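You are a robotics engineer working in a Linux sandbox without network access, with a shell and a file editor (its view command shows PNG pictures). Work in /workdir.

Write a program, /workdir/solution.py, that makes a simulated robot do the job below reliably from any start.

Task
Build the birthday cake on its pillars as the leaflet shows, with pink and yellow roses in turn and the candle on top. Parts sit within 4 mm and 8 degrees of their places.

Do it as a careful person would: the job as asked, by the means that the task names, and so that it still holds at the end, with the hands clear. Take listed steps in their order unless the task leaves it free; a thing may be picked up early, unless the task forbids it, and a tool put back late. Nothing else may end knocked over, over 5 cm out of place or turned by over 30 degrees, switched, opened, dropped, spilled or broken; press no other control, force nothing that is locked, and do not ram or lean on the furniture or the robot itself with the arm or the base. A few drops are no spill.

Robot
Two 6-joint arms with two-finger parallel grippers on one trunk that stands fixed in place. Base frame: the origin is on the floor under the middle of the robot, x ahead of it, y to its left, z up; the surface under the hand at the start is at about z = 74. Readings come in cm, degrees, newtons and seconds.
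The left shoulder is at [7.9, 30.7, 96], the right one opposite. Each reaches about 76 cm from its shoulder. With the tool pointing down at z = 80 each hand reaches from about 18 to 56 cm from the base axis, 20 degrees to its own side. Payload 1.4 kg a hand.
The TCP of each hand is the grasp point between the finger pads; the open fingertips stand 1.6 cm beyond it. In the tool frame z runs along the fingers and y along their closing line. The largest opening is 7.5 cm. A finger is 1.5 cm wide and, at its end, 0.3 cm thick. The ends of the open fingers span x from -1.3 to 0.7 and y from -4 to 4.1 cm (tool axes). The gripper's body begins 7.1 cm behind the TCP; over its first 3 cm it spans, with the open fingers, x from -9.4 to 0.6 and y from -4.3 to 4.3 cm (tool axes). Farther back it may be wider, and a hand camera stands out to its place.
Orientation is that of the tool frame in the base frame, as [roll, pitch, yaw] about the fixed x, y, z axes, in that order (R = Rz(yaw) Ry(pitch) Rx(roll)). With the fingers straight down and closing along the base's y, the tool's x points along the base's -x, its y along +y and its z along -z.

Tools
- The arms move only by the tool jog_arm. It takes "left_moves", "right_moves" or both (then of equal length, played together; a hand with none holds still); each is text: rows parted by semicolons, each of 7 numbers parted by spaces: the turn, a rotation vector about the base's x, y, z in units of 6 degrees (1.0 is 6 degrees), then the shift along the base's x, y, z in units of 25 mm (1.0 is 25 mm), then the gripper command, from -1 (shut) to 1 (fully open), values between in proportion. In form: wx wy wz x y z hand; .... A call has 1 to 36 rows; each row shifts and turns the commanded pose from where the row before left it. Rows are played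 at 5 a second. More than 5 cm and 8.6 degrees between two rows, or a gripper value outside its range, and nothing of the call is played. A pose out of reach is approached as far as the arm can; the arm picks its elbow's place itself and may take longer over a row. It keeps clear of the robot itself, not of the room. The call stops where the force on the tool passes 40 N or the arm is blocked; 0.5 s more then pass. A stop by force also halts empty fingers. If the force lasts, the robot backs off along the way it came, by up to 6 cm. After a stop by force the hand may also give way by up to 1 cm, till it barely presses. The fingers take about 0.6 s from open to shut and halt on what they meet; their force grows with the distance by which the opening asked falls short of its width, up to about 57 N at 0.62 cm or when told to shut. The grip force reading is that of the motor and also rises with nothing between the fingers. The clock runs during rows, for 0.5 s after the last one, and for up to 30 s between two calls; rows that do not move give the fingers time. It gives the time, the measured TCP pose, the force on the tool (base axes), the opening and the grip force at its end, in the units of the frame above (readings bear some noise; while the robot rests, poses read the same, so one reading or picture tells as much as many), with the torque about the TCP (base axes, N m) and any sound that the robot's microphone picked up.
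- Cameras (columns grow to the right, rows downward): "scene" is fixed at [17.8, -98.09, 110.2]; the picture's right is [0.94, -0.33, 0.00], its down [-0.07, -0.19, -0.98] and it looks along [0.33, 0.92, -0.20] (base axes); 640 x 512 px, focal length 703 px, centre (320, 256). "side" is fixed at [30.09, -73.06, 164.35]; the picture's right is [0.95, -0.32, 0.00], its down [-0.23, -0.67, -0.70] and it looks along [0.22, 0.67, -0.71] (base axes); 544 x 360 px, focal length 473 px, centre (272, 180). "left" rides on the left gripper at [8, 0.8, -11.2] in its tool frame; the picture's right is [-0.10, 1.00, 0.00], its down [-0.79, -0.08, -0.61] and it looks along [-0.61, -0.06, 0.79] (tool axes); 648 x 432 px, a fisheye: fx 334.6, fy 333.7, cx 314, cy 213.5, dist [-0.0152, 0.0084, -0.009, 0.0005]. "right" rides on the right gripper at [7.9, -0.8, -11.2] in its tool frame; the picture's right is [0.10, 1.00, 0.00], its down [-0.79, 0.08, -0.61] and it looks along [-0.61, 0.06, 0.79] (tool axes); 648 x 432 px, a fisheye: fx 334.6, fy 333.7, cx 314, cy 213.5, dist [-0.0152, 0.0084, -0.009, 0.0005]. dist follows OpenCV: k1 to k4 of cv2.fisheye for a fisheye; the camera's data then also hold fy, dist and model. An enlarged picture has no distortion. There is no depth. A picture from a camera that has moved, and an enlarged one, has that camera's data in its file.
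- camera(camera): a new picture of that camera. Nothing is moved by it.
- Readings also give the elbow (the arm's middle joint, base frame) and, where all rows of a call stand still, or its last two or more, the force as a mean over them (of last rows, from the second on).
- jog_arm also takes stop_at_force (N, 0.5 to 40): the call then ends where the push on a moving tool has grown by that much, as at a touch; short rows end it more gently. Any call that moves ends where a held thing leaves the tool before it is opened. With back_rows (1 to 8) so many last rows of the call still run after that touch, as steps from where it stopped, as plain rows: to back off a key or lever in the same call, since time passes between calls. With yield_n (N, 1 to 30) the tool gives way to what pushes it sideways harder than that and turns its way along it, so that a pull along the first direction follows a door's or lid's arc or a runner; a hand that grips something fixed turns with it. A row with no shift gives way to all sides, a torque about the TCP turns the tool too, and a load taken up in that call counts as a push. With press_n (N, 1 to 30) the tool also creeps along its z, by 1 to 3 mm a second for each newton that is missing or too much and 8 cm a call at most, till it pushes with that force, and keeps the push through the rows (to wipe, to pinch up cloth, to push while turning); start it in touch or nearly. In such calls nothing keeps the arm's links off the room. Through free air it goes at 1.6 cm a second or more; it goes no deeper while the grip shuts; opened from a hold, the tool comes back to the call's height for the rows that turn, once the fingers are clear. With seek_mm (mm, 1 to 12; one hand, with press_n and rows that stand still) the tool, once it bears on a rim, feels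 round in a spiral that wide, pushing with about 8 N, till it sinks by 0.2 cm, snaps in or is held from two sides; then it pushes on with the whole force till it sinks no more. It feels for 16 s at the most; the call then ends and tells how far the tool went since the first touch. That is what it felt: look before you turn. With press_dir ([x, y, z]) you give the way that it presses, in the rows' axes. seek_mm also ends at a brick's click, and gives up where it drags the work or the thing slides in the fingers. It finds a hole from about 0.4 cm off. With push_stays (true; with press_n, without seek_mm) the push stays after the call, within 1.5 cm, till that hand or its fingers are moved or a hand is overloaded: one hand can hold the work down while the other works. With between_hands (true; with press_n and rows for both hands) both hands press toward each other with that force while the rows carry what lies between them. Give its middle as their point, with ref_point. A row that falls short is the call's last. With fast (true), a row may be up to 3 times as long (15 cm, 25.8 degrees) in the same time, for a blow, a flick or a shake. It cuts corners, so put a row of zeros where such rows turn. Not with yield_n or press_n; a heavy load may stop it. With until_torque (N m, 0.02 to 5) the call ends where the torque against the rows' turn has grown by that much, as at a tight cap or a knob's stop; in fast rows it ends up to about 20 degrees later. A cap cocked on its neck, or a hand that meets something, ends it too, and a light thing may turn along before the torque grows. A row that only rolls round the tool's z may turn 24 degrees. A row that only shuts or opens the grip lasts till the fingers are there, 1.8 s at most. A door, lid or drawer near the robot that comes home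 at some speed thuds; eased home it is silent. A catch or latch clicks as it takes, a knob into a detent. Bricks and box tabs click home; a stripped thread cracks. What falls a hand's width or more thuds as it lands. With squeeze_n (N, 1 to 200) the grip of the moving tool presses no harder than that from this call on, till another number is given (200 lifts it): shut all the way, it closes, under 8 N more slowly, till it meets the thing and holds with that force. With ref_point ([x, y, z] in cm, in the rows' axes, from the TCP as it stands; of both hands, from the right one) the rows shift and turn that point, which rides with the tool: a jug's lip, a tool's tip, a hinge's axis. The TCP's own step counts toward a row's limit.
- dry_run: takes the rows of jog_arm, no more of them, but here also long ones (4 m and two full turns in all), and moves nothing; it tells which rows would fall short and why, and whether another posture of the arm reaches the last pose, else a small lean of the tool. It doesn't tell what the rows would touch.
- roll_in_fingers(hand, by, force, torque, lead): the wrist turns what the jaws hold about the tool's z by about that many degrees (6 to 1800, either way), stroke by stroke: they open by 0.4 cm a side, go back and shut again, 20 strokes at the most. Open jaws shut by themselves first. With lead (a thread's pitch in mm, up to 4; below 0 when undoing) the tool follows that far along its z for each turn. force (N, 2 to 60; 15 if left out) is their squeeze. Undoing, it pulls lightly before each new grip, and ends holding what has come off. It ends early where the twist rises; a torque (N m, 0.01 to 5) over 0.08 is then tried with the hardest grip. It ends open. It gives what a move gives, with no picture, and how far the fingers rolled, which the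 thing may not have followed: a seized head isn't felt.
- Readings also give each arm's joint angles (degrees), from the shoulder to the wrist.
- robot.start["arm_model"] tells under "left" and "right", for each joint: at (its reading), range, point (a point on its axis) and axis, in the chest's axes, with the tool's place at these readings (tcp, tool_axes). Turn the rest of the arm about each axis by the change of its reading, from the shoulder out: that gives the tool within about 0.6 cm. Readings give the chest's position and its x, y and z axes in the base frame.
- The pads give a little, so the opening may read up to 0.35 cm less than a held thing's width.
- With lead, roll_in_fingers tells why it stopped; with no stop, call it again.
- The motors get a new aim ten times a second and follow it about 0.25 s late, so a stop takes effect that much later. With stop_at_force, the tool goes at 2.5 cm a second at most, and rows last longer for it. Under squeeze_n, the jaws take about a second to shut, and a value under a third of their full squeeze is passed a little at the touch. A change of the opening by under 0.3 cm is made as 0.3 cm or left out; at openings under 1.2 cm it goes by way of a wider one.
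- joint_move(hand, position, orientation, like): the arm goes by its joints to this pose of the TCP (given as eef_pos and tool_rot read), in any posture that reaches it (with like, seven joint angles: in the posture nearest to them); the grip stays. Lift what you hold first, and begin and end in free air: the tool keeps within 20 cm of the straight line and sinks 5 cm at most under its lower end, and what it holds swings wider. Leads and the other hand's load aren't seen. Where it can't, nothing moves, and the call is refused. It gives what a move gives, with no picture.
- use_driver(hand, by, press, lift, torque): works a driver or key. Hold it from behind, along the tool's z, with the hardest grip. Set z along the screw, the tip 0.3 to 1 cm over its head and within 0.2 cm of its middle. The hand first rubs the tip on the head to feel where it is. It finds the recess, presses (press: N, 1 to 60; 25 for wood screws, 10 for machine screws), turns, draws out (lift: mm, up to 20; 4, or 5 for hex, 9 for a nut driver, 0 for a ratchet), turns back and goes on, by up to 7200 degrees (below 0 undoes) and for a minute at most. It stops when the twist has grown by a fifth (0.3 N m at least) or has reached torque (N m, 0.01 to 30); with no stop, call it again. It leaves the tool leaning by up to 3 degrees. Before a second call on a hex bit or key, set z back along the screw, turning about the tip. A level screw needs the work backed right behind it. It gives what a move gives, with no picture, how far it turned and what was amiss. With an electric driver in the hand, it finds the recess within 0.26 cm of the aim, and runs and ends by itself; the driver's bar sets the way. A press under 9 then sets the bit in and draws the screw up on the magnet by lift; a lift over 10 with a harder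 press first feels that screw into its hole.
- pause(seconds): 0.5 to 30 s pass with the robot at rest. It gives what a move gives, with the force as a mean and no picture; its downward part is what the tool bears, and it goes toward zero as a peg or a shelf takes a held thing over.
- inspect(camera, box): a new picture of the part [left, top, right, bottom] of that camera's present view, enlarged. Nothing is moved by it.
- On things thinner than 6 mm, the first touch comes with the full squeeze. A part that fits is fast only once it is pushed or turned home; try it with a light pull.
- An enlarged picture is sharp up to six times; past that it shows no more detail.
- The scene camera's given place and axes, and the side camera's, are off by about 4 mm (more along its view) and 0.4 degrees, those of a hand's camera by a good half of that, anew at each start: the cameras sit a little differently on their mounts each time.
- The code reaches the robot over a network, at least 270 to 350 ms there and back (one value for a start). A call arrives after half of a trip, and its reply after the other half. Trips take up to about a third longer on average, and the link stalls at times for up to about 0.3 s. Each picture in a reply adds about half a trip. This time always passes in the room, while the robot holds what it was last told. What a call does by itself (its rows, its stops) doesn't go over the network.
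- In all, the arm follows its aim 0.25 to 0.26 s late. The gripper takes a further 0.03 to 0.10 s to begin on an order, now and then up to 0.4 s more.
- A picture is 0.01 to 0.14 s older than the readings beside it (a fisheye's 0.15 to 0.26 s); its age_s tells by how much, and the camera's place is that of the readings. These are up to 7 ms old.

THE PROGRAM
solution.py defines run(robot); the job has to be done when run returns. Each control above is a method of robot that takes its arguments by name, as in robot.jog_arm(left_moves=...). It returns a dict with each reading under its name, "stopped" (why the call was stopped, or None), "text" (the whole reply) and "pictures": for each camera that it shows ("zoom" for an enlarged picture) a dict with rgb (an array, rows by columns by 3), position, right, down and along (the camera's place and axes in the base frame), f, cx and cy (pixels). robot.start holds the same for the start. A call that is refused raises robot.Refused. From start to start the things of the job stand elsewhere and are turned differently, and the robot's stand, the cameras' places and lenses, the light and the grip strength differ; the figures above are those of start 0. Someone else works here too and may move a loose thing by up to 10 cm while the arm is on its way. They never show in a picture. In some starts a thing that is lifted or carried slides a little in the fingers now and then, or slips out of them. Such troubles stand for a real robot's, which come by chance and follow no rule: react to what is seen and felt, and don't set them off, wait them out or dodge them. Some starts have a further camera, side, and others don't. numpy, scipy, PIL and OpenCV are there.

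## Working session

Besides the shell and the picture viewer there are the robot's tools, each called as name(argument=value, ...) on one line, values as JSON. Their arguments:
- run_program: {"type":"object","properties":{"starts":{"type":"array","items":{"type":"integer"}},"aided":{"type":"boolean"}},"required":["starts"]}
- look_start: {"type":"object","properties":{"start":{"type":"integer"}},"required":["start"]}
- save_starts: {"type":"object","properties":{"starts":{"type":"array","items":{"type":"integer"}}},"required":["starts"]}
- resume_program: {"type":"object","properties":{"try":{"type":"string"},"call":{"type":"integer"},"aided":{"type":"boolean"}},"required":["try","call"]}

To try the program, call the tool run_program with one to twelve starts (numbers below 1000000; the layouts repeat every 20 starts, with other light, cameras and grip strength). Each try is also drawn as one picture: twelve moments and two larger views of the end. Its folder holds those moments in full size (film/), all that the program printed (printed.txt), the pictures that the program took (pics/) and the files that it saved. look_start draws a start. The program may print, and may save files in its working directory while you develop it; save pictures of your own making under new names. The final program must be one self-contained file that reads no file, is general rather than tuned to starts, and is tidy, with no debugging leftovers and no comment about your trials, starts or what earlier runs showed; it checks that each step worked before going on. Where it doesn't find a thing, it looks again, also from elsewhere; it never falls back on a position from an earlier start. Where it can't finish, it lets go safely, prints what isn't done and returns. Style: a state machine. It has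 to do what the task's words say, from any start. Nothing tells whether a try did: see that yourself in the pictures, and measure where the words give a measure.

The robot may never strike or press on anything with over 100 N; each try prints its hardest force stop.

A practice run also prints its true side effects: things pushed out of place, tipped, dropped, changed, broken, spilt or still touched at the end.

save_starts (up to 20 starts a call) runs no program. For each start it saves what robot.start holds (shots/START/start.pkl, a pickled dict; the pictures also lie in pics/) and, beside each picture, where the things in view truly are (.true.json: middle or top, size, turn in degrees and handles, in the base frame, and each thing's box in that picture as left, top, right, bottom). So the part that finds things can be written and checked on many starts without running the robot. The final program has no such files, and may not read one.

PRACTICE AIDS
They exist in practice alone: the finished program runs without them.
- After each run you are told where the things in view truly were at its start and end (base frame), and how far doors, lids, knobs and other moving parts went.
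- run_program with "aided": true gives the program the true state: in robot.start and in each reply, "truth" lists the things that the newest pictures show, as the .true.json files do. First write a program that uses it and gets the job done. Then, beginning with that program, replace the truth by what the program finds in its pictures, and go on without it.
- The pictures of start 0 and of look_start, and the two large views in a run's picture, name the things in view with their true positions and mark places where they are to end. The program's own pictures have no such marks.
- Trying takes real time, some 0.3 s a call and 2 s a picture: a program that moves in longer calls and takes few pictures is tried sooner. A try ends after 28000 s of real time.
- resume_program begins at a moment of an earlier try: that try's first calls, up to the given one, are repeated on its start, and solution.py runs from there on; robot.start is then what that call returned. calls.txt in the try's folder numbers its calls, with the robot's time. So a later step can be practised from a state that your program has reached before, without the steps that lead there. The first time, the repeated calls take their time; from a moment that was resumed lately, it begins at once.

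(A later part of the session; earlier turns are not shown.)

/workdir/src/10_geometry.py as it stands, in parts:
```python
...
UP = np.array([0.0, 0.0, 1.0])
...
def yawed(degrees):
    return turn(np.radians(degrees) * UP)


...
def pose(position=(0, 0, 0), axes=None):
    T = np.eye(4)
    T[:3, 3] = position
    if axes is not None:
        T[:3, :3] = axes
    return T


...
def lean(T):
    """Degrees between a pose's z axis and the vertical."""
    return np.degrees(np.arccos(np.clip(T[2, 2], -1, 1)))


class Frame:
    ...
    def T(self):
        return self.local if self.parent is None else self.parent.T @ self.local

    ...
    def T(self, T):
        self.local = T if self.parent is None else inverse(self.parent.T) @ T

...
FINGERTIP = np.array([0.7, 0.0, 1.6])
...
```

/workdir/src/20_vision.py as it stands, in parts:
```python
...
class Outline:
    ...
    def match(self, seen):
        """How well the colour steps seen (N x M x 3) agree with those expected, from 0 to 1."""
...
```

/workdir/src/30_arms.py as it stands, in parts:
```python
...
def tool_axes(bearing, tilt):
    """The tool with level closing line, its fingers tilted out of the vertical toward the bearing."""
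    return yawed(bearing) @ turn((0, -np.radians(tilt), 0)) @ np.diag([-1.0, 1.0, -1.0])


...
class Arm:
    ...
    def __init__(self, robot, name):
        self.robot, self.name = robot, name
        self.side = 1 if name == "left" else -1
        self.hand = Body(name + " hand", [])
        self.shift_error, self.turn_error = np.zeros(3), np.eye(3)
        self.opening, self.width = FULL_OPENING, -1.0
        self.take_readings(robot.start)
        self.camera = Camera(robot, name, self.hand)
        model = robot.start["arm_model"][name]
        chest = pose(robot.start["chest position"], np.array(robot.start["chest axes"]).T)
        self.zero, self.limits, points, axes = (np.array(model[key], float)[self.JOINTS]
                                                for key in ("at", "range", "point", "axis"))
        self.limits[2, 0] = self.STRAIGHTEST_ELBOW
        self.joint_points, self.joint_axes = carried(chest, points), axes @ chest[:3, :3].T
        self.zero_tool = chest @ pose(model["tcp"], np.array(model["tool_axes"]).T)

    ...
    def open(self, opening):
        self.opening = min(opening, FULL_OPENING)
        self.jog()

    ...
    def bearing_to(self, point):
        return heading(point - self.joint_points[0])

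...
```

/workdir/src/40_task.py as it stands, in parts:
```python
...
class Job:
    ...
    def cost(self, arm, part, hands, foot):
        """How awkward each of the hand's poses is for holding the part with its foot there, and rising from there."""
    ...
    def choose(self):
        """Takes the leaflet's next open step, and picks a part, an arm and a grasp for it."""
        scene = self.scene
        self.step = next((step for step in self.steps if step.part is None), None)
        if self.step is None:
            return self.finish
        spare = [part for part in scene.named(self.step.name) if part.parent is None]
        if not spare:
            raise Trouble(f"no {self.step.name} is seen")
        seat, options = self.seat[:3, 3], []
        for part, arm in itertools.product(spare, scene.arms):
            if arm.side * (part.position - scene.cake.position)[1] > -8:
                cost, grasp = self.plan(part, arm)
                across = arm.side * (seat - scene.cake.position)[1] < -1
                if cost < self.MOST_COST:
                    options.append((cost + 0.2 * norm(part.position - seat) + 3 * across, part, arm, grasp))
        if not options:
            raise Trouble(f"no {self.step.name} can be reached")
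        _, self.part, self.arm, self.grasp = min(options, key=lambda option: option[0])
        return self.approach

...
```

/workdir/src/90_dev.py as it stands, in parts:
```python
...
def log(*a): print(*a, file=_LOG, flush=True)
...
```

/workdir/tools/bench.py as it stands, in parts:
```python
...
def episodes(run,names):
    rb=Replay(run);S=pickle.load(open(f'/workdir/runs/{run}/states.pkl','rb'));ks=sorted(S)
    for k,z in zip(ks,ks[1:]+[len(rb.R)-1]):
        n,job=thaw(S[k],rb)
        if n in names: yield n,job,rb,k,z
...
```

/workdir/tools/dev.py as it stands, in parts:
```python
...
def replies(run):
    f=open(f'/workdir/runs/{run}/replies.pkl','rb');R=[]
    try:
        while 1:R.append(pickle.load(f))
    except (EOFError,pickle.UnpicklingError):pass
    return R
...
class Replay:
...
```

```bash
cd /workdir && cat tools/bench.py tools/dev.py tools/ed.py; diff <(sed -n '/def find_cake/,/def find_part/p' /tmp/src_010/35_scene.py) /dev/null
```

```text
exec(open('/workdir/tools/dev.py').read())
import io,zlib,os
class _Pick(pickle.Pickler):
    def persistent_id(s, o):
        if isinstance(o, Replay): return ("robot",)
        if isinstance(o, type) and globals().get(o.__name__) is o and o.__module__ == Job.__module__: return ("class", o.__name__)
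        if isinstance(o, View): return ("view", {k: v for k, v in o.picture.items() if k != "rgb"}, tuple(o.size[::-1])+(3,), o.camera)
        for k, kind in KINDS.items():
            if o is kind: return ("kind", k)
            if o is kind.solids: return ("solids", k)
        if isinstance(o, (Solid,Exception)): return ("none",)
def freeze(x):
    b=io.BytesIO();_Pick(b).dump(x);return zlib.compress(b.getvalue())
_BS=[];_GS={}
def stub(p):
    v=View.__new__(View);v.picture=p[1];v.camera=p[3];v.size=np.array(p[2][1::-1]);v.f=p[1]['f'];return v
def thaw(blob, robot=None):
    class U(pickle.Unpickler):
        def persistent_load(s, p):
            return {"robot": lambda: robot, "class": lambda: globals()[p[1]], "kind": lambda: KINDS[p[1]], "solids": lambda: KINDS[p[1]].solids, "none": lambda: None, "view": lambda: stub(p)}[p[0]]()
    name, job = U(io.BytesIO(zlib.decompress(blob))).load()
    if not _BS: _BS.extend([board_solids(), cake_solids()])
    job.scene.board.solids, job.scene.cake.solids = _BS
    for a in job.scene.arms:
        k=round(a.width,1)
        if k not in _GS:_GS[k]=gripper_solids(k)
        a.hand.solids=_GS[k]
    return name, job
def view_of(job,rec):
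    n,kw,o=rec;cam={c.name:c for c in job.scene.fixed+[a.camera for a in job.scene.arms]}[kw['camera']]
    return View(list(decode(o)['pictures'].values())[0],cam)
def truth_near(recs,body):
    mid=carried(body.T,getattr(body,'height',-7.2)/2*UP)
    c=[t for r in recs for t in r[2].get('truth',[]) if body.name.split()[-1]==t['name'].split()[-1] and 'centre' in t]
    return min(c,key=lambda t:norm(mid-t['centre'])) if c else None
def episodes(run,names):
    rb=Replay(run);S=pickle.load(open(f'/workdir/runs/{run}/states.pkl','rb'));ks=sorted(S)
    for k,z in zip(ks,ks[1:]+[len(rb.R)-1]):
        n,job=thaw(S[k],rb)
        if n in names: yield n,job,rb,k,z
def feed(job,rec):
    if rec[0]=='jog_arm':
        for a in job.scene.arms:
            if a.name+'_moves' in rec[1]: a.take_readings(rec[2])
def pmap(f,xs):
    import multiprocessing as mp
    cv2.setNumThreads(1)
    with mp.get_context('fork').Pool(2) as p: return p.map(f,xs,1)
import sys,glob,pickle,time,json
sys.path.insert(0,'/workdir/tools')
for f in sorted(glob.glob('/workdir/src/[1-8]*.py')): exec(compile(open(f).read(),f,'exec'))
from mont import mont
np.set_printoptions(suppress=True,linewidth=200,precision=2)
def overlay(view,bodies,world,k=1.5,flip=False):
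    im=cv2.resize(view.rgb.astype(np.uint8),None,fx=k,fy=k,interpolation=cv2.INTER_CUBIC)
    o=Outline(view,bodies,world)
    if len(o):
        off,m=o.edges(8);ok=np.any((m>.2)&(np.abs(off)<1.2+1.5*o.slack[:,None]),1)
        for p,g in zip(o.pixels,ok): cv2.circle(im,tuple(np.round(((p+.5)*k-.5)*16).astype(int).tolist()),20,(0,255,0) if g else (255,0,0),-1,cv2.LINE_AA,4)
    return im[::-1,::-1] if flip else im
def picT(c): return pose(c['position'],Rotation.from_matrix(np.array([c['right'],c['down'],c['along']]).T).as_matrix())
def true_world():
    B=Body('board',board_solids(),pose((55.3,0,74.8)));C=Body('cake',cake_solids(),pose((53.3,0,82)))
    ps=pillar_solids();rs={c:rose_solids(c) for c in('rose','yellow')}
    W=[B,C]+[Body('pillar',ps,pose(carried(B.T,s)-3*UP)) for s in PILLAR_SLOTS]+[Body('rose',rs[c],pose(carried(B.T,s)-1.6*UP)) for s,c in zip(ROSE_SLOTS,['rose','yellow']*3)]
    return W+[Body('plate',plate_solids(),pose((55.3,22,76))),Body('tier',tier_solids(),pose((55.3,-19,74.8))),Body('candle',candle_solids(),pose((55.3,-29,75.4)))]
def replies(run):
    f=open(f'/workdir/runs/{run}/replies.pkl','rb');R=[]
    try:
        while 1:R.append(pickle.load(f))
    except (EOFError,pickle.UnpicklingError):pass
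    return R
def decode(o):
    o=dict(o);o['pictures']={k:dict(v,rgb=cv2.imdecode(v['rgb'],1)) for k,v in o.get('pictures',{}).items()};return o
class Replay:
    class Refused(Exception):pass
    def __init__(s,run): s.R=replies(run);s.i=0;s.start=decode(s.R[0][2])
    def __getattr__(s,name):
        def f(**kw):
            s.i+=1;assert s.R[s.i][0]==name,(s.i,name,s.R[s.i][0]);return decode(s.R[s.i][2])
        return f
def save(path,ims,cols=None):
    cols=cols or len(ims);h=max(i.shape[0] for i in ims);w=max(i.shape[1] for i in ims)
    ims=[np.pad(i,((0,h-i.shape[0]),(0,w-i.shape[1]),(0,0))) for i in ims]
    while len(ims)%cols: ims.append(np.zeros_like(ims[0]))
    cv2.imwrite(path,np.vstack([np.hstack(ims[i:i+cols]) for i in range(0,len(ims),cols)])[...,::-1])
def sub(f,a,b,n=1):
    f={'g':'/workdir/src/10_geometry.py','v':'/workdir/src/20_vision.py','a':'/workdir/src/30_arms.py','t':'/workdir/src/40_task.py','d':'/workdir/src/90_dev.py','s':'/workdir/src/35_scene.py'}.get(f,f)
    s=open(f).read();assert a in s,(f,a);assert n==0 or s.count(a)==n,(s.count(a),a);open(f,'w').write(s.replace(a,b))
def between(f,a,z,b):
    f={'g':'/workdir/src/10_geometry.py','v':'/workdir/src/20_vision.py','a':'/workdir/src/30_arms.py','t':'/workdir/src/40_task.py','d':'/workdir/src/90_dev.py','s':'/workdir/src/35_scene.py'}.get(f,f)
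    s=open(f).read();i=s.index(a);j=s.index(z,i+1);open(f,'w').write(s[:i]+b+s[j:])
1,10d0
<     def find_cake(self, views):
<         known = self.cake in self.things
<         if known and self.follow(views, self.cake, lambda scale: standing(self.cake, 0.08 * scale, 0.5 * scale))[0] > 0.65:
<             return
<         if not self.find_standing(views, self.cake, [CAKE_HEIGHT], 180):
<             raise Trouble("the cake is not seen")
<         if not known:
<             self.things.append(self.cake)
< 
<     def find_part(self, views, name):
```

```bash
cd /workdir && python - <<'E'
import re,glob,collections,numpy as np
D=collections.defaultdict(list)
for f in ['runs/012_start0','runs/012_start3','runs/012_start16']:
    st=None
    for l in open(f+'/log.txt'):
        if re.match(r'[A-Z_]+ t=',l): st=l.split()[0]
        m=re.match(r'\s+near (.+?) \[.*share ([\d.]+)/(\d+) spent ([\d.]+)',l)
        if m: D[st,m[1].split()[-1]].append((float(m[2]),int(m[3]),float(m[4])))
for k,v in sorted(D.items()):
    v=np.array(v);print(k,len(v),'share',np.percentile(v[:,0],[0,10,50]).round(2),'n',v[:,1].min(),'spent',np.percentile(v[:,2],[50,90,100]).round(1))
E
grep -n -B32 -A30 "cannot be brought" runs/012_start0/log.txt | cut -c1-190
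```

```text
('ALIGN', 'candle') 8 share [0.88 0.88 0.9 ] n 125.0 spent [0.4 0.4 0.5]
('ALIGN', 'pillar') 27 share [0.85 0.89 0.94] n 185.0 spent [0.5 0.9 1.5]
('ALIGN', 'plate') 6 share [0.96 0.96 0.96] n 297.0 spent [0.4 2.4 2.4]
('ALIGN', 'rose') 38 share [0.86 0.89 0.92] n 53.0 spent [0.5 0.6 0.7]
('ALIGN', 'tier') 8 share [0.81 0.84 0.91] n 177.0 spent [1.  1.2 1.4]
('APPROACH', 'candle') 6 share [0.96 0.96 0.98] n 47.0 spent [0.2 0.3 0.3]
('APPROACH', 'pillar') 24 share [0.63 0.76 0.94] n 46.0 spent [0.4 0.7 0.8]
('APPROACH', 'plate') 6 share [0.93 0.94 0.96] n 117.0 spent [0.2 0.4 0.5]
('APPROACH', 'rose') 36 share [0.91 0.92 0.95] n 32.0 spent [0.4 0.8 1.5]
('APPROACH', 'tier') 9 share [0.   0.78 1.  ] n 34.0 spent [0.5 0.9 0.9]
('CHECK', 'candle') 3 share [0.98 0.98 0.99] n 136.0 spent [0.2 0.2 0.2]
('CHECK', 'pillar') 12 share [0.88 0.89 0.93] n 108.0 spent [0.2 0.3 0.5]
('CHECK', 'plate') 3 share [0.95 0.95 0.96] n 207.0 spent [0.3 0.4 0.4]
('CHECK', 'rose') 18 share [0.9  0.96 0.98] n 52.0 spent [0.6 0.8 0.8]
('CHECK', 'tier') 3 share [0.99 0.99 0.99] n 155.0 spent [0.1 0.1 0.1]
('GRIP', 'candle') 3 share [0.87 0.88 0.91] n 85.0 spent [0.5 0.7 0.7]
('GRIP', 'pillar') 12 share [0.76 0.82 0.99] n 136.0 spent [0.7 1.1 1.6]
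('GRIP', 'plate') 3 share [0.95 0.95 0.96] n 259.0 spent [0.2 0.2 0.2]
('GRIP', 'rose') 18 share [0.91 0.92 0.99] n 65.0 spent [0.8 1.1 1.3]
('GRIP', 'tier') 4 share [0.68 0.7  0.8 ] n 81.0 spent [1.1 1.6 1.8]
('SURVEY', 'cake') 3 share [0.85 0.86 0.88] n 59.0 spent [0.4 0.5 0.5]
('SURVEY', 'tier') 1 share [0.84 0.84 0.84] n 178.0 spent [1. 1. 1.]
596-    measure off [-0.04  0.02  1.08] lean 0.4 yaw -0.6 local [ 1.89 -0.    2.86] cake [53.82  0.05 81.68] -0.4 ['0.97/187', '0.99/134'] est-true [ 0.49  0.06 -0.28] tilt 0 yaw -91.0
597-INSERT t=620.1 call=399 cpu=88 plate [0.  0.  4.5] left bearing -28 tilt 34
598-      jog#400 l hand [53.74  0.03 90.42] miss [ 0.   -0.05  0.08] F [-0.7 -0.6 -1.1] w 1.12
599-      jog#401 l hand [53.77  0.06 90.06] miss [ 0.02  0.01 -0.01] F [ 2.9 -1.4 -0.9] w 1.12
600-      jog#402 l hand [53.81  0.03 89.83] miss [ 0.05 -0.03  0.12] F [-0.5 -0.4  0.5] w 1.12
601-      jog#403 l hand [53.88 -0.05 89.63] miss [ 0.07 -0.08  0.07] F [ 0.4 -1.2  1.8] w 1.12
602-RELEASE t=629.1 call=403 cpu=88 plate [0.  0.  4.5] left bearing -28 tilt 35
603-      jog#404 l hand [53.95 -0.02 89.57] miss [ 0.07  0.03 -0.06] F [ 0.3 -0.6  0.1] w 1.92
604-      jog#405 l hand [53.88  0.03 93.48] miss [-0.07  0.05 -0.19] F [-0.7 -0.3 -0.7] w 1.92
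605-CHECK t=632.8 call=405 cpu=88 plate [0.  0.  4.5] left bearing -28 tilt 35
606-    hand l err [ 0.13  0.06 -0.29] [ 0.67 -0.4   0.14] sup 0.94 405
607-    hand r err [0.33 0.01 0.17] [ 2.97 -0.46 -2.46] sup 0.91 941
608-    near plate [53.89  0.01 86.21] lean 0.0 share 0.95/207 spent 0.4  est-true [ 0.49  0.12 -0.34] tilt 0 yaw -90.0 o068
609-CHOOSE t=632.8 call=407 cpu=89 plate [0.  0.  4.5] left bearing -28 tilt 35
610-    plan top tier [ 55.75 -18.96  74.46] right cost 0.32 bearing 13 tilt 35
611-APPROACH t=632.8 call=407 cpu=90 top tier [0.  0.  0.4] right bearing 70 tilt 45
612-      jog#408 l hand [47.56 15.18 99.66] miss [ 0.06 -0.07  0.11] F [-1.7  0.2 -1. ] w 1.92
613-      jog#409 l hand [47.51 15.16 99.65] miss [-0.05 -0.02 -0.01] F [-1.3 -0.1 -0.5] w 7.52
614-      jog#410 r hand [ 55.45 -18.84  82.53] miss [-0.25  0.13  0.06] F [-1.1  0.4  0.2] w 7.52
615-    hand r err [0.28 0.1  0.49] [ 1.1  -3.15 -0.57] sup 0.94 570
616-    near top tier [ 55.77 -18.95  74.46] lean 0.0 share 1.00/57 spent 0.1  est-true [ 0.47  0.05 -0.29] tilt 0 yaw -90.0 o069
617-      jog#412 r hand [ 55.9  -18.94  82.5 ] miss [0.18 0.02 0.02] F [-1.  -0.5 -1.1] w 7.52
618-      jog#413 r hand [ 55.72 -18.98  78.66] miss [-0.   -0.02  0.08] F [0.5 0.3 0.2] w 7.52
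619-    hand r err [0.32 0.17 0.47] [ 1.26 -3.09 -0.46] sup 0.97 500
620-    near top tier [ 55.77 -18.94  74.47] lean 0.0 share 1.00/71 spent 0.6  est-true [ 0.47  0.06 -0.28] tilt 0 yaw -90.0 o070
621-      jog#415 r hand [ 55.69 -18.9   77.82] miss [-0.04  0.05 -0.07] F [-0.3  0.4  1.3] w 7.52
622-GRIP t=649.5 call=415 cpu=91 top tier [0.  0.  0.4] right bearing 12 tilt 35
623-      jog#416 r hand [ 55.76 -18.99  77.75] miss [ 0.07 -0.09 -0.07] F [0.4 0.4 0.4] w 5.24
624-      jog#417 r hand [ 55.76 -18.99  77.75] miss [0. 0. 0.] F [-0.5 -0.3  0.9] w 5.24
625-      jog#418 r hand [ 55.56 -19.04  79.15] miss [-0.2  -0.05 -0.2 ] F [-1.5 -0.2 -0.7] w 5.24
626-    near top tier [ 55.86 -18.95  75.9 ] lean 4.5 share 0.68/111 spent 0.9  est-true [ 0.59  0.11 -0.26] tilt 0 yaw -90.0 o071
627-CARRY t=655.4 call=419 cpu=91 top tier [0.  0.  0.4] right bearing 12 tilt 35
628:!! TROUBLE the top tier cannot be brought to its place as it is held
629-RECOVER t=655.4 call=419 cpu=91 top tier [0.  0.  0.4] right bearing 12 tilt 35
630-      jog#420 r hand [ 55.56 -19.03  79.17] miss [0.   0.01 0.02] F [-0.1  0.7 -1.1] w 5.24
631-SURVEY t=657.5 call=420 cpu=91 top tier [0.  0.  0.4] right bearing 12 tilt 35
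632-      jog#421 r hand [ 31.21 -42.    99.  ] miss [ 0.21  0.   -0.  ] F [-0.2 -0.3 -1.9] w 5.24
633-      jog#422 l hand [31.02 42.11 99.03] miss [0.02 0.11 0.03] F [1.  0.6 0. ] w 7.52
634-    hand l err [0.02 0.38 0.19] [-0.2  -1.45  0.25] sup 0.92 394
635-    hand r err [-0.43 -0.59  0.38] [ 2.59 -1.83 -1.49] sup 0.90 352
636-    near cake [53.73  0.06 81.68] lean 0.0 share 0.85/105 spent 0.4   o072
637-    stock 15 o073
638-    near top tier [ 30.97 -42.7   95.53] lean 4.6 share 0.84/178 spent 1.0  est-true [ 0.39  0.32 -0.32] tilt 2 yaw -90.0 o074
639-CARRY t=665.5 call=427 cpu=92 top tier [0.  0.  0.4] right bearing 12 tilt 37
640-      jog#428 l hand [47.41 15.22 99.49] miss [-0.   -0.04 -0.06] F [-0.7  0.3  0.2] w 7.52
641-      jog#429 r hand [53.61 -0.31 94.67] miss [ 0.03 -0.21  0.36] F [-0.4 -0.4  0. ] w 5.24
642-ALIGN t=677.8 call=429 cpu=93 top tier [0.  0.  0.4] right bearing 22 tilt 33
643-    hand r err [0.11 0.6  0.12] [ 1.13 -3.15 -0.67] sup 0.87 794
644-    hand l err [ 0.13  0.2  -0.06] [-0.48 -0.99  0.44] sup 0.94 734
645-    near top tier [54.3   0.99 91.22] lean 1.1 share 0.93/187 spent 1.4  est-true [ 0.54  0.17 -0.23] tilt 2 yaw -80.0 o075
646-    measure off [0.37 0.9  4.58] lean 1.2 yaw 10.3 local [ 1.79 -0.05  2.73] cake [53.85  0.14 81.69] -0.1 ['0.82/94', '1.00/92'] est-true [ 0.53  0.19 -0.24] tilt 2 yaw -80.0
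647-      jog#433 r hand [53.72  0.12 92.7 ] miss [-0.11  0.03 -0.3 ] F [3.9 2.3 0.4] w 5.24
648-      jog#434 r hand [53.78  0.14 92.74] miss [-0.02  0.03 -0.14] F [-2.9 -2.5 -1.8] w 5.24
649-      jog#435 r hand [53.84  0.21 93.03] miss [0.03 0.09 0.19] F [-0.7  0.  -1.7] w 5.24
650-      jog#436 r hand [53.81  0.15 92.94] miss [-0.03 -0.02 -0.08] F [0.3 0.4 0.5] w 5.24
651-      jog#437 r hand [53.85  0.08 92.93] miss [ 0.02 -0.04 -0.04] F [0.7 1.5 0. ] w 5.24
652-    hand r err [0.03 0.83 0.31] [ 1.01 -2.88 -0.77] sup 0.91 1023
653-    hand l err [0.33 0.32 0.01] [-0.21 -0.91  0.44] sup 0.96 845
654-    near top tier [53.74  0.26 89.78] lean 0.5 share 0.88/180 spent 0.9  est-true [ 0.55  0.15 -0.27] tilt 1 yaw -80.0 o076
655-    measure off [-0.19  0.15  3.16] lean 0.3 yaw 10.0 local [ 1.77 -0.04  2.74] cake [53.85  0.15 81.69] -0.1 ['0.78/91', '0.99/89'] est-true [ 0.54  0.16 -0.26] tilt 1 yaw -80.0
656-      jog#441 r hand [53.83  0.11 93.09] miss [0.   0.01 0.1 ] F [-1.5 -1.2 -1.6] w 5.24
657-    hand r err [0.05 0.82 0.48] [ 1.14 -2.92 -0.79] sup 0.86 988
658-    hand l err [0.34 0.34 0.  ] [-0.2  -0.92  0.45] sup 0.95 869
```

```bash
cd /workdir && python - <<'E'
import cv2,numpy as np
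a=[cv2.imread(f'runs/012_start0/o0{n}.jpg') for n in (71,75)]
h=max(i.shape[0] for i in a)
cv2.imwrite('/tmp/a.jpg',np.hstack([np.pad(i,((0,h-i.shape[0]),(0,0),(0,0))) for i in a]))
E
grep -n -A75 "top tier is not where" runs/012_start3/log.txt | grep -v "try \|plan " | cut -c1-170
```

```text
650:!! TROUBLE the top tier is not where it was
651-RECOVER t=660.3 call=423 cpu=99 top tier [0.  0.  0.4] right bearing 12 tilt 37
652-SURVEY t=660.3 call=423 cpu=99 top tier [0.  0.  0.4] right bearing 12 tilt 37
653-      jog#424 r hand [ 30.12 -26.   100.8 ] miss [ 0.12 -0.   -0.2 ] F [ 0.5  0.  -0.8] w 7.46
654-      jog#425 l hand [ 30.07  26.   100.96] miss [ 0.07  0.   -0.04] F [ 0.2  0.7 -0.8] w 7.46
655-    hand l err [-0.09  0.16 -0.13] [ 0.24  1.32 -0.25] sup 0.92 507
656-    hand r err [ 0.26 -0.28 -0.14] [ 3.46  1.13 -0.62] sup 0.87 514
657-    near cake [53.58 -0.01 82.18] lean 0.0 share 0.88/121 spent 0.5  est-true [ 0.28 -0.01  0.18] tilt 0 yaw -90.0 o071
658-    best top tier [ 60.28 -27.55  74.96] yaw 0.0 lean 0.0 share 0.94 est-true [ 0.48 -0.05  0.21] tilt 0 yaw -88.0
659-    stock 15 o072
660-CHOOSE t=668.9 call=429 cpu=100 top tier [0.  0.  0.4] right bearing 0 tilt 34
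662-APPROACH t=668.9 call=429 cpu=101 top tier [0.  0.  0.4] right bearing 0 tilt 34
663-      jog#430 l hand [47.25 15.69 99.88] miss [-0.    0.1  -0.08] F [-1.5  0.6  0. ] w 7.46
664-      jog#431 r hand [ 60.34 -27.66  83.22] miss [ 0.11 -0.1   0.25] F [-1.4 -0.1  0.6] w 7.46
665-    hand r err [ 0.34  0.38 -0.34] [ 2.98  1.83 -0.43] sup 0.93 281
666-    near top tier [ 60.27 -27.49  74.96] lean 0.0 share 1.00/34 spent 0.2  est-true [0.47 0.01 0.21] tilt 0 yaw -88.0 o073
667-      jog#433 r hand [ 60.09 -27.4   82.62] miss [-0.13  0.09 -0.35] F [1.4 0.  0.5] w 7.46
668-      jog#434 r hand [ 60.23 -27.6   79.42] miss [ 0.01 -0.11  0.35] F [-0.2  0.3  0.6] w 7.46
669-    hand r err [ 0.36  0.4  -0.3 ] [ 2.88  2.05 -0.35] sup 0.98 312
670-    near top tier [ 60.22 -27.5   74.98] lean 0.0 share 0.98/54 spent 0.9  est-true [0.42 0.   0.23] tilt 0 yaw -88.0 o074
671-      jog#436 r hand [ 60.25 -27.51  78.34] miss [ 0.08 -0.01 -0.05] F [-0.7  0.7  0.8] w 7.46
672-GRIP t=687.3 call=436 cpu=102 top tier [0.  0.  0.4] right bearing 3 tilt 35
673-      jog#437 r hand [ 60.22 -27.51  78.26] miss [-0.03  0.   -0.08] F [0.4 0.3 1. ] w 5.39
674-      jog#438 r hand [ 60.22 -27.51  78.26] miss [0. 0. 0.] F [ 0.7 -0.2  0.8] w 5.39
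675-      jog#439 r hand [ 60.04 -27.45  79.6 ] miss [-0.18  0.06 -0.26] F [-0.4 -0.9 -1.7] w 5.39
676-    near top tier [ 60.38 -27.39  76.31] lean 4.8 share 0.74/81 spent 1.8  est-true [0.69 0.23 0.25] tilt 0 yaw -88.0 o075
677-CARRY t=692.9 call=440 cpu=102 top tier [0.  0.  0.4] right bearing 2 tilt 35
678-      !! text ['stopped in row 4 (right hand): the held thing left the tool; the commanded pose is now the measured one']
679-!! TROUBLE the right arm stopped: stopped in row 4 (right hand): the held thing left the tool; the commanded pose is now the measured one
680-      jog#441 r hand [ 60.1  -27.48  87.7 ] miss [ 0.06 -0.03 -3.8 ] F [-1.2  0.1 -1. ] w 4.19
681-RECOVER t=695.9 call=441 cpu=103 top tier [0.  0.  0.4] right bearing 2 tilt 35
682-      jog#442 r hand [ 60.06 -27.43  87.63] miss [-0.04  0.05 -0.07] F [-0.2 -0.2  0.2] w 2.09
683-      jog#443 r hand [ 60.16 -27.51  87.8 ] miss [ 0.1  -0.08  0.17] F [-1.3 -0.5  0.4] w 0.0
684-      jog#444 r hand [ 60.16 -27.51  87.8 ] miss [0. 0. 0.] F [-0.8  1.3 -0.3] w 0.0
685-      jog#445 r hand [ 60.08 -27.48  87.66] miss [-0.08  0.03 -0.14] F [ 0.3  0.4 -0.6] w 6.64
686-SURVEY t=701.8 call=445 cpu=103 top tier [0.  0.  0.4] right bearing 2 tilt 35
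687-      jog#446 r hand [ 30.95 -42.01  98.99] miss [-0.05 -0.01 -0.01] F [ 0.2 -0.7 -0.2] w 6.64
688-      jog#447 l hand [31.11 41.97 98.93] miss [ 0.11 -0.03 -0.07] F [-0.4  0.4 -0.1] w 7.46
689-    hand l err [ 0.03 -0.26  0.29] [ 1.44  0.13 -1.42] sup 0.91 412
690-    hand r err [-0.06  0.39 -0.3 ] [1.01 3.46 1.05] sup 0.88 404
691-    near cake [53.59 -0.01 82.18] lean 0.0 share 0.88/59 spent 0.1   o076
692-    best top tier [ 59.92 -27.75  74.96] yaw 0.0 lean 0.0 share 0.95 est-true [ 0.52 -0.05  0.21] tilt 0 yaw -87.0
693-    stock 15 o077
694-CHOOSE t=709.3 call=451 cpu=104 top tier [0.  0.  0.4] right bearing 12 tilt 36
696-APPROACH t=709.3 call=451 cpu=105 top tier [0.  0.  0.4] right bearing 12 tilt 36
697-      jog#452 l hand [ 47.18  15.62 100.01] miss [-0.09  0.03  0.05] F [-0.9  0.8  0.1] w 7.46
698-      jog#453 r hand [ 59.99 -27.8   83.1 ] miss [ 0.12 -0.05  0.13] F [-1.4 -0.2  0.6] w 7.5
699-    hand r err [ 0.36  0.18 -0.31] [ 2.88  1.99 -0.2 ] sup 0.94 287
700-    near top tier [ 59.9  -27.7   74.97] lean 0.0 share 1.00/46 spent 0.5  est-true [ 0.5  -0.    0.22] tilt 0 yaw -87.0 o078
701-      jog#455 r hand [ 59.87 -27.83  83.01] miss [ 0.01 -0.13  0.02] F [ 0.  -1.4  0. ] w 7.5
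702-      jog#456 r hand [ 59.78 -27.64  79.1 ] miss [-0.08  0.06  0.01] F [-1.3  0.7  1.3] w 7.5
703-    hand r err [ 0.37  0.31 -0.29] [ 3.07  2.14 -0.22] sup 0.99 308
704-    near top tier [ 59.87 -27.69  74.98] lean 0.0 share 1.00/53 spent 0.5  est-true [0.47 0.01 0.23] tilt 0 yaw -87.0 o079
705-      jog#458 r hand [ 59.94 -27.62  78.4 ] miss [0.11 0.07 0.  ] F [ 0.1 -0.6  0.2] w 7.5
706-      jog#459 r hand [ 59.82 -27.65  78.35] miss [-0.05  0.01 -0.05] F [ 1.6  0.3 -0.2] w 7.5
707-GRIP t=728.1 call=459 cpu=106 top tier [0.  0.  0.4] right bearing 2 tilt 35
708-      jog#460 r hand [ 59.81 -27.63  78.27] miss [-0.01  0.02 -0.08] F [1.1 0.1 0.7] w 5.46
709-      jog#461 r hand [ 59.81 -27.63  78.27] miss [0. 0. 0.] F [1.4 0.1 1.3] w 5.46
710-      jog#462 r hand [ 59.76 -27.68  79.68] miss [-0.05 -0.05 -0.19] F [-0.2  0.1 -1.3] w 5.46
711-    near top tier [ 60.14 -27.63  76.42] lean 5.2 share 0.88/85 spent 1.0  est-true [ 0.63 -0.03  0.26] tilt 2 yaw -87.0 o080
712-CARRY t=733.8 call=463 cpu=106 top tier [0.  0.  0.4] right bearing 2 tilt 35
713-      jog#464 r hand [ 59.68 -27.63  91.54] miss [-0.08  0.05 -0.04] F [-0.5 -0.7 -1. ] w 5.46
714-      jog#465 r hand [53.64 -0.09 95.02] miss [ 0.08 -0.    0.35] F [-1.  -1.2 -1.9] w 5.46
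715-ALIGN t=740.6 call=465 cpu=107 top tier [0.  0.  0.4] right bearing 20 tilt 31
716-    hand r err [ 0.17 -0.06 -0.28] [ 4.05  1.39 -0.81] sup 0.91 946
717-    hand l err [ 0.01  0.22 -0.1 ] [ 0.79  0.24 -1.34] sup 0.91 770
718-    near top tier [53.68 -0.43 91.73] lean 1.7 share 0.90/177 spent 1.0  est-true [0.42 0.12 0.27] tilt 2 yaw -70.0 o081
719-    measure off [-0.1  -0.43  4.61] lean 1.4 yaw 17.8 local [1.65 0.04 2.87] cake [53.78  0.04 82.18] 0.1 ['0.95/92', '1.00/86'] est-true [0.43 0.1  0.26] tilt 2 yaw 
720-      jog#469 r hand [53.61 -0.12 93.21] miss [-0.06 -0.04 -0.3 ] F [2.6 1.4 1.3] w 5.46
721-      jog#470 r hand [53.7  -0.04 93.46] miss [0.05 0.04 0.07] F [-2.8 -2.  -2.1] w 5.46
722-    hand r err [ 0.52 -0.31 -0.22] [ 3.99  1.6  -0.64] sup 0.93 1023
723-    hand l err [ 0.26  0.36 -0.01] [ 1.13  0.35 -1.34] sup 0.94 817
724-    near top tier [54.   -0.26 90.23] lean 0.3 share 0.94/177 spent 0.8  est-true [0.5  0.06 0.28] tilt 1 yaw -70.0 o082
725-    measure off [ 0.19 -0.24  3.12] lean 0.1 yaw 17.0 local [1.64 0.04 2.87] cake [53.78  0.02 82.17] 0.0 ['0.99/88', '0.98/89'] est-true [0.49 0.06 0.27] tilt 1 yaw 
```

View /tmp/a.jpg

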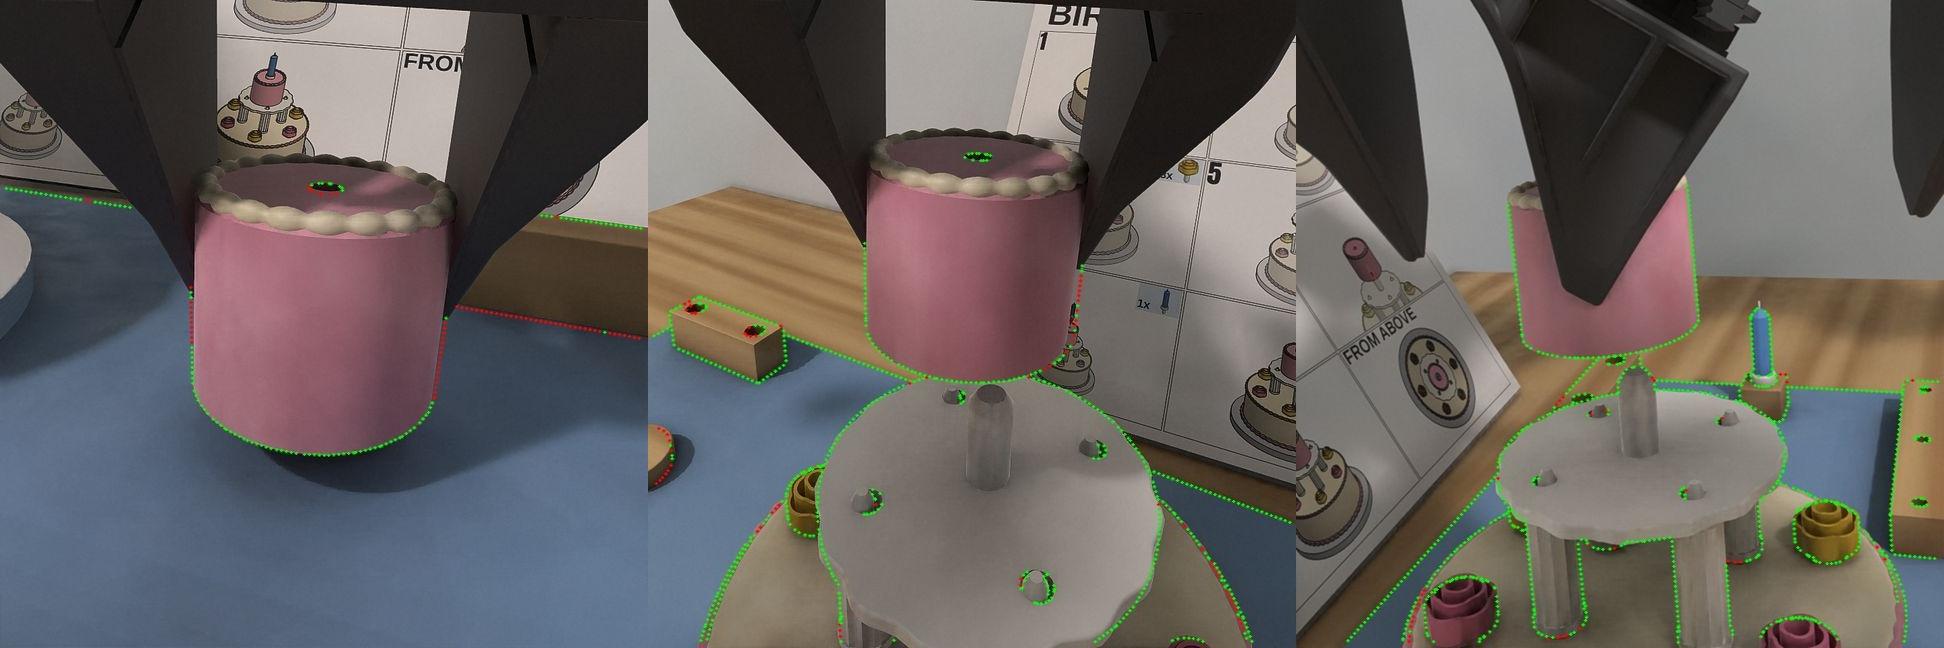

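```bash
cd /workdir && for s in 0 3 6 19 16 17; do echo "== $s"; grep -E "try plate|best plate" runs/012_start$s/log.txt | sed -n '7,11p' | cut -c1-170; done
cat > /tmp/t1.py <<'E'
exec(open('/workdir/tools/bench.py').read())
for n,job,rb,k,z in episodes('012_start0',['carry']):
    if job.step.name in ('pillar',) and job.step.foot[0]<0: continue
    kind=job.part.kind; arm=job.arm; T=job.seat
    out=[]
    for tilt in (20,25,30,35,40,45,50,55):
        bearings=arm.bearing_to(T[:3,3])+np.arange(-70,71,5.)
        axes = [tool_axes(b, tilt) for b in bearings]
        tips = [kind.tip[0] * UP + kind.tip[1] * yawed(b)[:, 0] for b in bearings]
        hands = np.array([pose(T[:3,3]) @ pose(tip - R @ FINGERTIP, R) for tip, R in zip(tips, axes)])
        out.append(job.cost(arm,job.part,hands,T[:3,3]).min())
    print(job.step.name,np.round(job.step.foot,1),arm.name,round(180-lean(job.grasp)),np.array(out))
E
python /tmp/t1.py
```

```text
== 0
    best plate [55.81 22.17 75.67] yaw 0.0 lean 0.0 share 0.96 est-true [ 0.51  0.17 -0.28] tilt 0 yaw -90.0
      try plate [55.79 22.14 75.71] yaw -0.1 share 0.95
      try plate [55.78 22.16 75.69] yaw 39.1 share 0.77
      try plate [55.8  22.16 75.69] yaw -44.6 share 0.76
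    best plate [55.79 22.14 75.71] yaw -0.1 lean 0.0 share 0.95 est-true [ 0.49  0.14 -0.24] tilt 0 yaw -90.0
== 3
    best plate [55.66 22.1  76.16] yaw 0.0 lean 0.0 share 0.90 est-true [0.36 0.1  0.21] tilt 0 yaw -90.0
      try plate [55.61 22.06 76.19] yaw 0.2 share 0.91
      try plate [55.59 22.1  76.18] yaw -36.9 share 0.71
      try plate [55.59 22.1  76.18] yaw 43.0 share 0.69
    best plate [55.61 22.06 76.19] yaw 0.2 lean 0.0 share 0.91 est-true [0.31 0.06 0.24] tilt 0 yaw -90.0
== 6
    best plate [55.64 22.2  76.41] yaw 0.0 lean 0.0 share 0.96 est-true [0.34 0.2  0.46] tilt 0 yaw -90.0
      try plate [55.6  22.18 76.45] yaw -0.0 share 0.96
      try plate [55.6  22.19 76.42] yaw 32.5 share 0.78
      try plate [55.58 22.2  76.43] yaw -42.9 share 0.76
    best plate [55.6  22.18 76.45] yaw -0.0 lean 0.0 share 0.96 est-true [0.3  0.18 0.5 ] tilt 0 yaw -90.0
== 19
    best plate [55.68 22.17 76.15] yaw 0.0 lean 0.0 share 0.94 est-true [0.38 0.17 0.2 ] tilt 0 yaw -90.0
      try plate [55.68 22.12 76.16] yaw 0.0 share 0.92
      try plate [55.67 22.14 76.15] yaw 30.8 share 0.71
      try plate [55.66 22.13 76.15] yaw -45.0 share 0.70
    best plate [55.68 22.12 76.16] yaw 0.0 lean 0.0 share 0.92 est-true [0.38 0.12 0.21] tilt 0 yaw -90.0
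== 16
    best plate [55.72 22.05 76.11] yaw 0.0 lean 0.0 share 0.92 est-true [0.42 0.05 0.16] tilt 0 yaw -90.0
      try plate [55.73 22.06 76.1 ] yaw -0.1 share 0.94
      try plate [55.7  22.05 76.11] yaw -45.2 share 0.70
      try plate [55.74 22.08 76.1 ] yaw 29.0 share 0.71
    best plate [55.73 22.06 76.1 ] yaw -0.1 lean 0.0 share 0.94 est-true [0.43 0.06 0.15] tilt 0 yaw -90.0
== 17
    best plate [55.77 21.96 76.05] yaw 0.0 lean 0.0 share 0.94 est-true [ 0.47 -0.04  0.1 ] tilt 0 yaw -90.0
      try plate [55.79 21.91 76.06] yaw 0.2 share 0.95
      try plate [55.79 21.93 76.05] yaw 36.5 share 0.71
      try plate [55.78 21.93 76.06] yaw -43.1 share 0.72
    best plate [55.79 21.91 76.06] yaw 0.2 lean 0.0 share 0.95 est-true [ 0.49 -0.09  0.11] tilt 0 yaw -90.0
pillar [ 2.4  2.4 -6. ] left 45 [ inf  inf 0.39 0.16 0.13 0.12 0.12 0.12]
pillar [ 2.4 -2.4 -6. ] right 45 [ inf  inf  inf  inf 0.32 0.2  0.17 0.15]
pink rose [ 5.5  3.1 -1.6] left 40 [ inf  inf  inf 4.48 1.49 1.31 1.38 1.35]
pink rose [-5.5  3.1 -1.6] left 35 [0.79 0.64 0.56 0.49 0.48 0.47 0.47 0.47]
pink rose [-0.  -6.3 -1.6] right 35 [ inf 0.92 0.68 0.61 0.57 0.53 0.51 0.49]
yellow rose [ 5.5 -3.2 -1.6] right 40 [ inf  inf  inf 7.5  1.64 1.4  1.49 1.57]
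yellow rose [-5.5 -3.2 -1.6] right 35 [0.81 0.64 0.56 0.49 0.48 0.47 0.47 0.48]
yellow rose [ 0.   6.3 -1.6] left 35 [ inf 0.82 0.69 0.61 0.57 0.54 0.52 0.5 ]
plate [0.  0.  4.5] left 35 [ inf  inf 0.87 0.37 0.32 0.3  0.3  0.31]
top tier [0.  0.  0.4] right 35 [ inf  inf  inf 0.36 0.23 0.2  0.19 0.19]
top tier [0.  0.  0.4] right 35 [ inf  inf  inf 0.41 0.24 0.2  0.19 0.19]
candle [0.  0.  3.1] right 40 [ inf  inf  inf  inf 0.2  0.11 0.09 0.08]<string>:21: DeprecationWarning: Pickle, copy, and deepcopy support will be removed from itertools in Python 3.14.
```

```bash
cd /workdir && cat > /tmp/t2.py <<'E'
import warnings;warnings.simplefilter('ignore')
exec(open('/workdir/tools/bench.py').read())
rb=Replay('012_start0');print(rb.start['arm_model']['left']['range'],rb.start['arm_model']['left']['at'])
for run in ('012_start0','012_start3','012_start16'):
    R=replies(run);A=np.array([r[2][s+'_joint angles'] for r in R if r[0]=='jog_arm' for s in('left','right')]);print(A.min(0),A.max(0))
for lim in (20,12,5):
  print(lim)
  for n,job,rb,k,z in episodes('012_start0',['approach']):
    if job.step.foot[0]<-.1: continue
    kind=job.part.kind; arm=job.arm; arm.limits[2,0]=lim
    res=[]
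    for T in (job.seat,job.part.T):
      out=[]
      for tilt in (25,30,35,40,45,50,55):
        bearings=arm.bearing_to(T[:3,3])+np.arange(-70,71,5.)
        axes = [tool_axes(b, tilt) for b in bearings]
        tips = [kind.tip[0] * UP + kind.tip[1] * yawed(b)[:, 0] for b in bearings]
        hands = np.array([pose(T[:3,3]) @ pose(tip - R @ FINGERTIP, R) for tip, R in zip(tips, axes)])
        out.append(job.cost(arm,job.part,hands,T[:3,3]).min())
      res.append(np.array(out))
    print(job.step.name,np.round(job.step.foot,1),arm.name,round(180-lean(job.grasp)),*res)
E
python /tmp/t2.py
```

```text
[[-148.0, 173.0], [-88.0, 118.0], [0.0, 0.0], [2.0, 175.0], [-88.0, 88.0], [2.0, 178.0], [-118.0, 118.0]] [-21.38, 5.43, 0.0, 96.23, 78.28, 90.33, -21.18]
[-45.4 -26.6   0.   35.5 -15.2  50.2 -73.3] [ 35.1  60.5   0.  129.2  87.3 108.6  25.9]
[-39.8 -30.2   0.   42.7 -18.5  48.7 -73.6] [ 43.4  57.    0.  134.6  84.7 122.5  41.7]
[-38.3 -29.8   0.   40.6 -19.   50.  -71.8] [ 35.8  58.    0.  132.7  79.4 111.9  32.1]
20
12
5
```

```bash
cd /workdir && sed -i "s/\['approach'\]/['grip']/; s/for lim in (20,12,5)/for lim in (20,)/" /tmp/t2.py && python /tmp/t2.py | tail -9
```

```text
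pillar [ 2.4  2.4 -6. ] left 45 [ inf 0.39 0.16 0.13 0.12 0.12 0.12] [ inf  inf  inf 0.73 0.08 0.03 0.02]
pillar [ 2.4 -2.4 -6. ] right 45 [ inf  inf  inf 0.32 0.2  0.17 0.15] [ inf  inf  inf  inf 0.14 0.04 0.02]
pink rose [ 5.5  3.1 -1.6] left 40 [ inf  inf 4.48 1.49 1.31 1.38 1.35] [0.42 0.42 0.43 0.44 0.47 0.5  0.53]
pink rose [-0.  -6.3 -1.6] right 35 [0.92 0.68 0.61 0.57 0.53 0.51 0.49] [0.42 0.43 0.44 0.45 0.48 0.53 0.57]
yellow rose [ 5.5 -3.2 -1.6] right 40 [ inf  inf 7.5  1.64 1.4  1.49 1.57] [0.42 0.42 0.43 0.44 0.46 0.49 0.52]
yellow rose [ 0.   6.3 -1.6] left 35 [0.82 0.69 0.61 0.57 0.54 0.52 0.5 ] [0.41 0.42 0.43 0.45 0.48 0.52 0.54]
plate [0.  0.  4.5] left 35 [ inf 0.87 0.37 0.32 0.3  0.3  0.31] [0.17 0.17 0.17 0.17 0.17 0.18 0.18]
top tier [0.  0.  0.4] right 35 [ inf  inf 0.36 0.23 0.2  0.19 0.19] [0.07 0.06 0.06 0.06 0.06 0.06 0.07]
candle [0.  0.  3.1] right 40 [ inf  inf  inf 0.2  0.11 0.09 0.08] [0.09 0.08 0.08 0.08 0.08 0.09 0.09]
```

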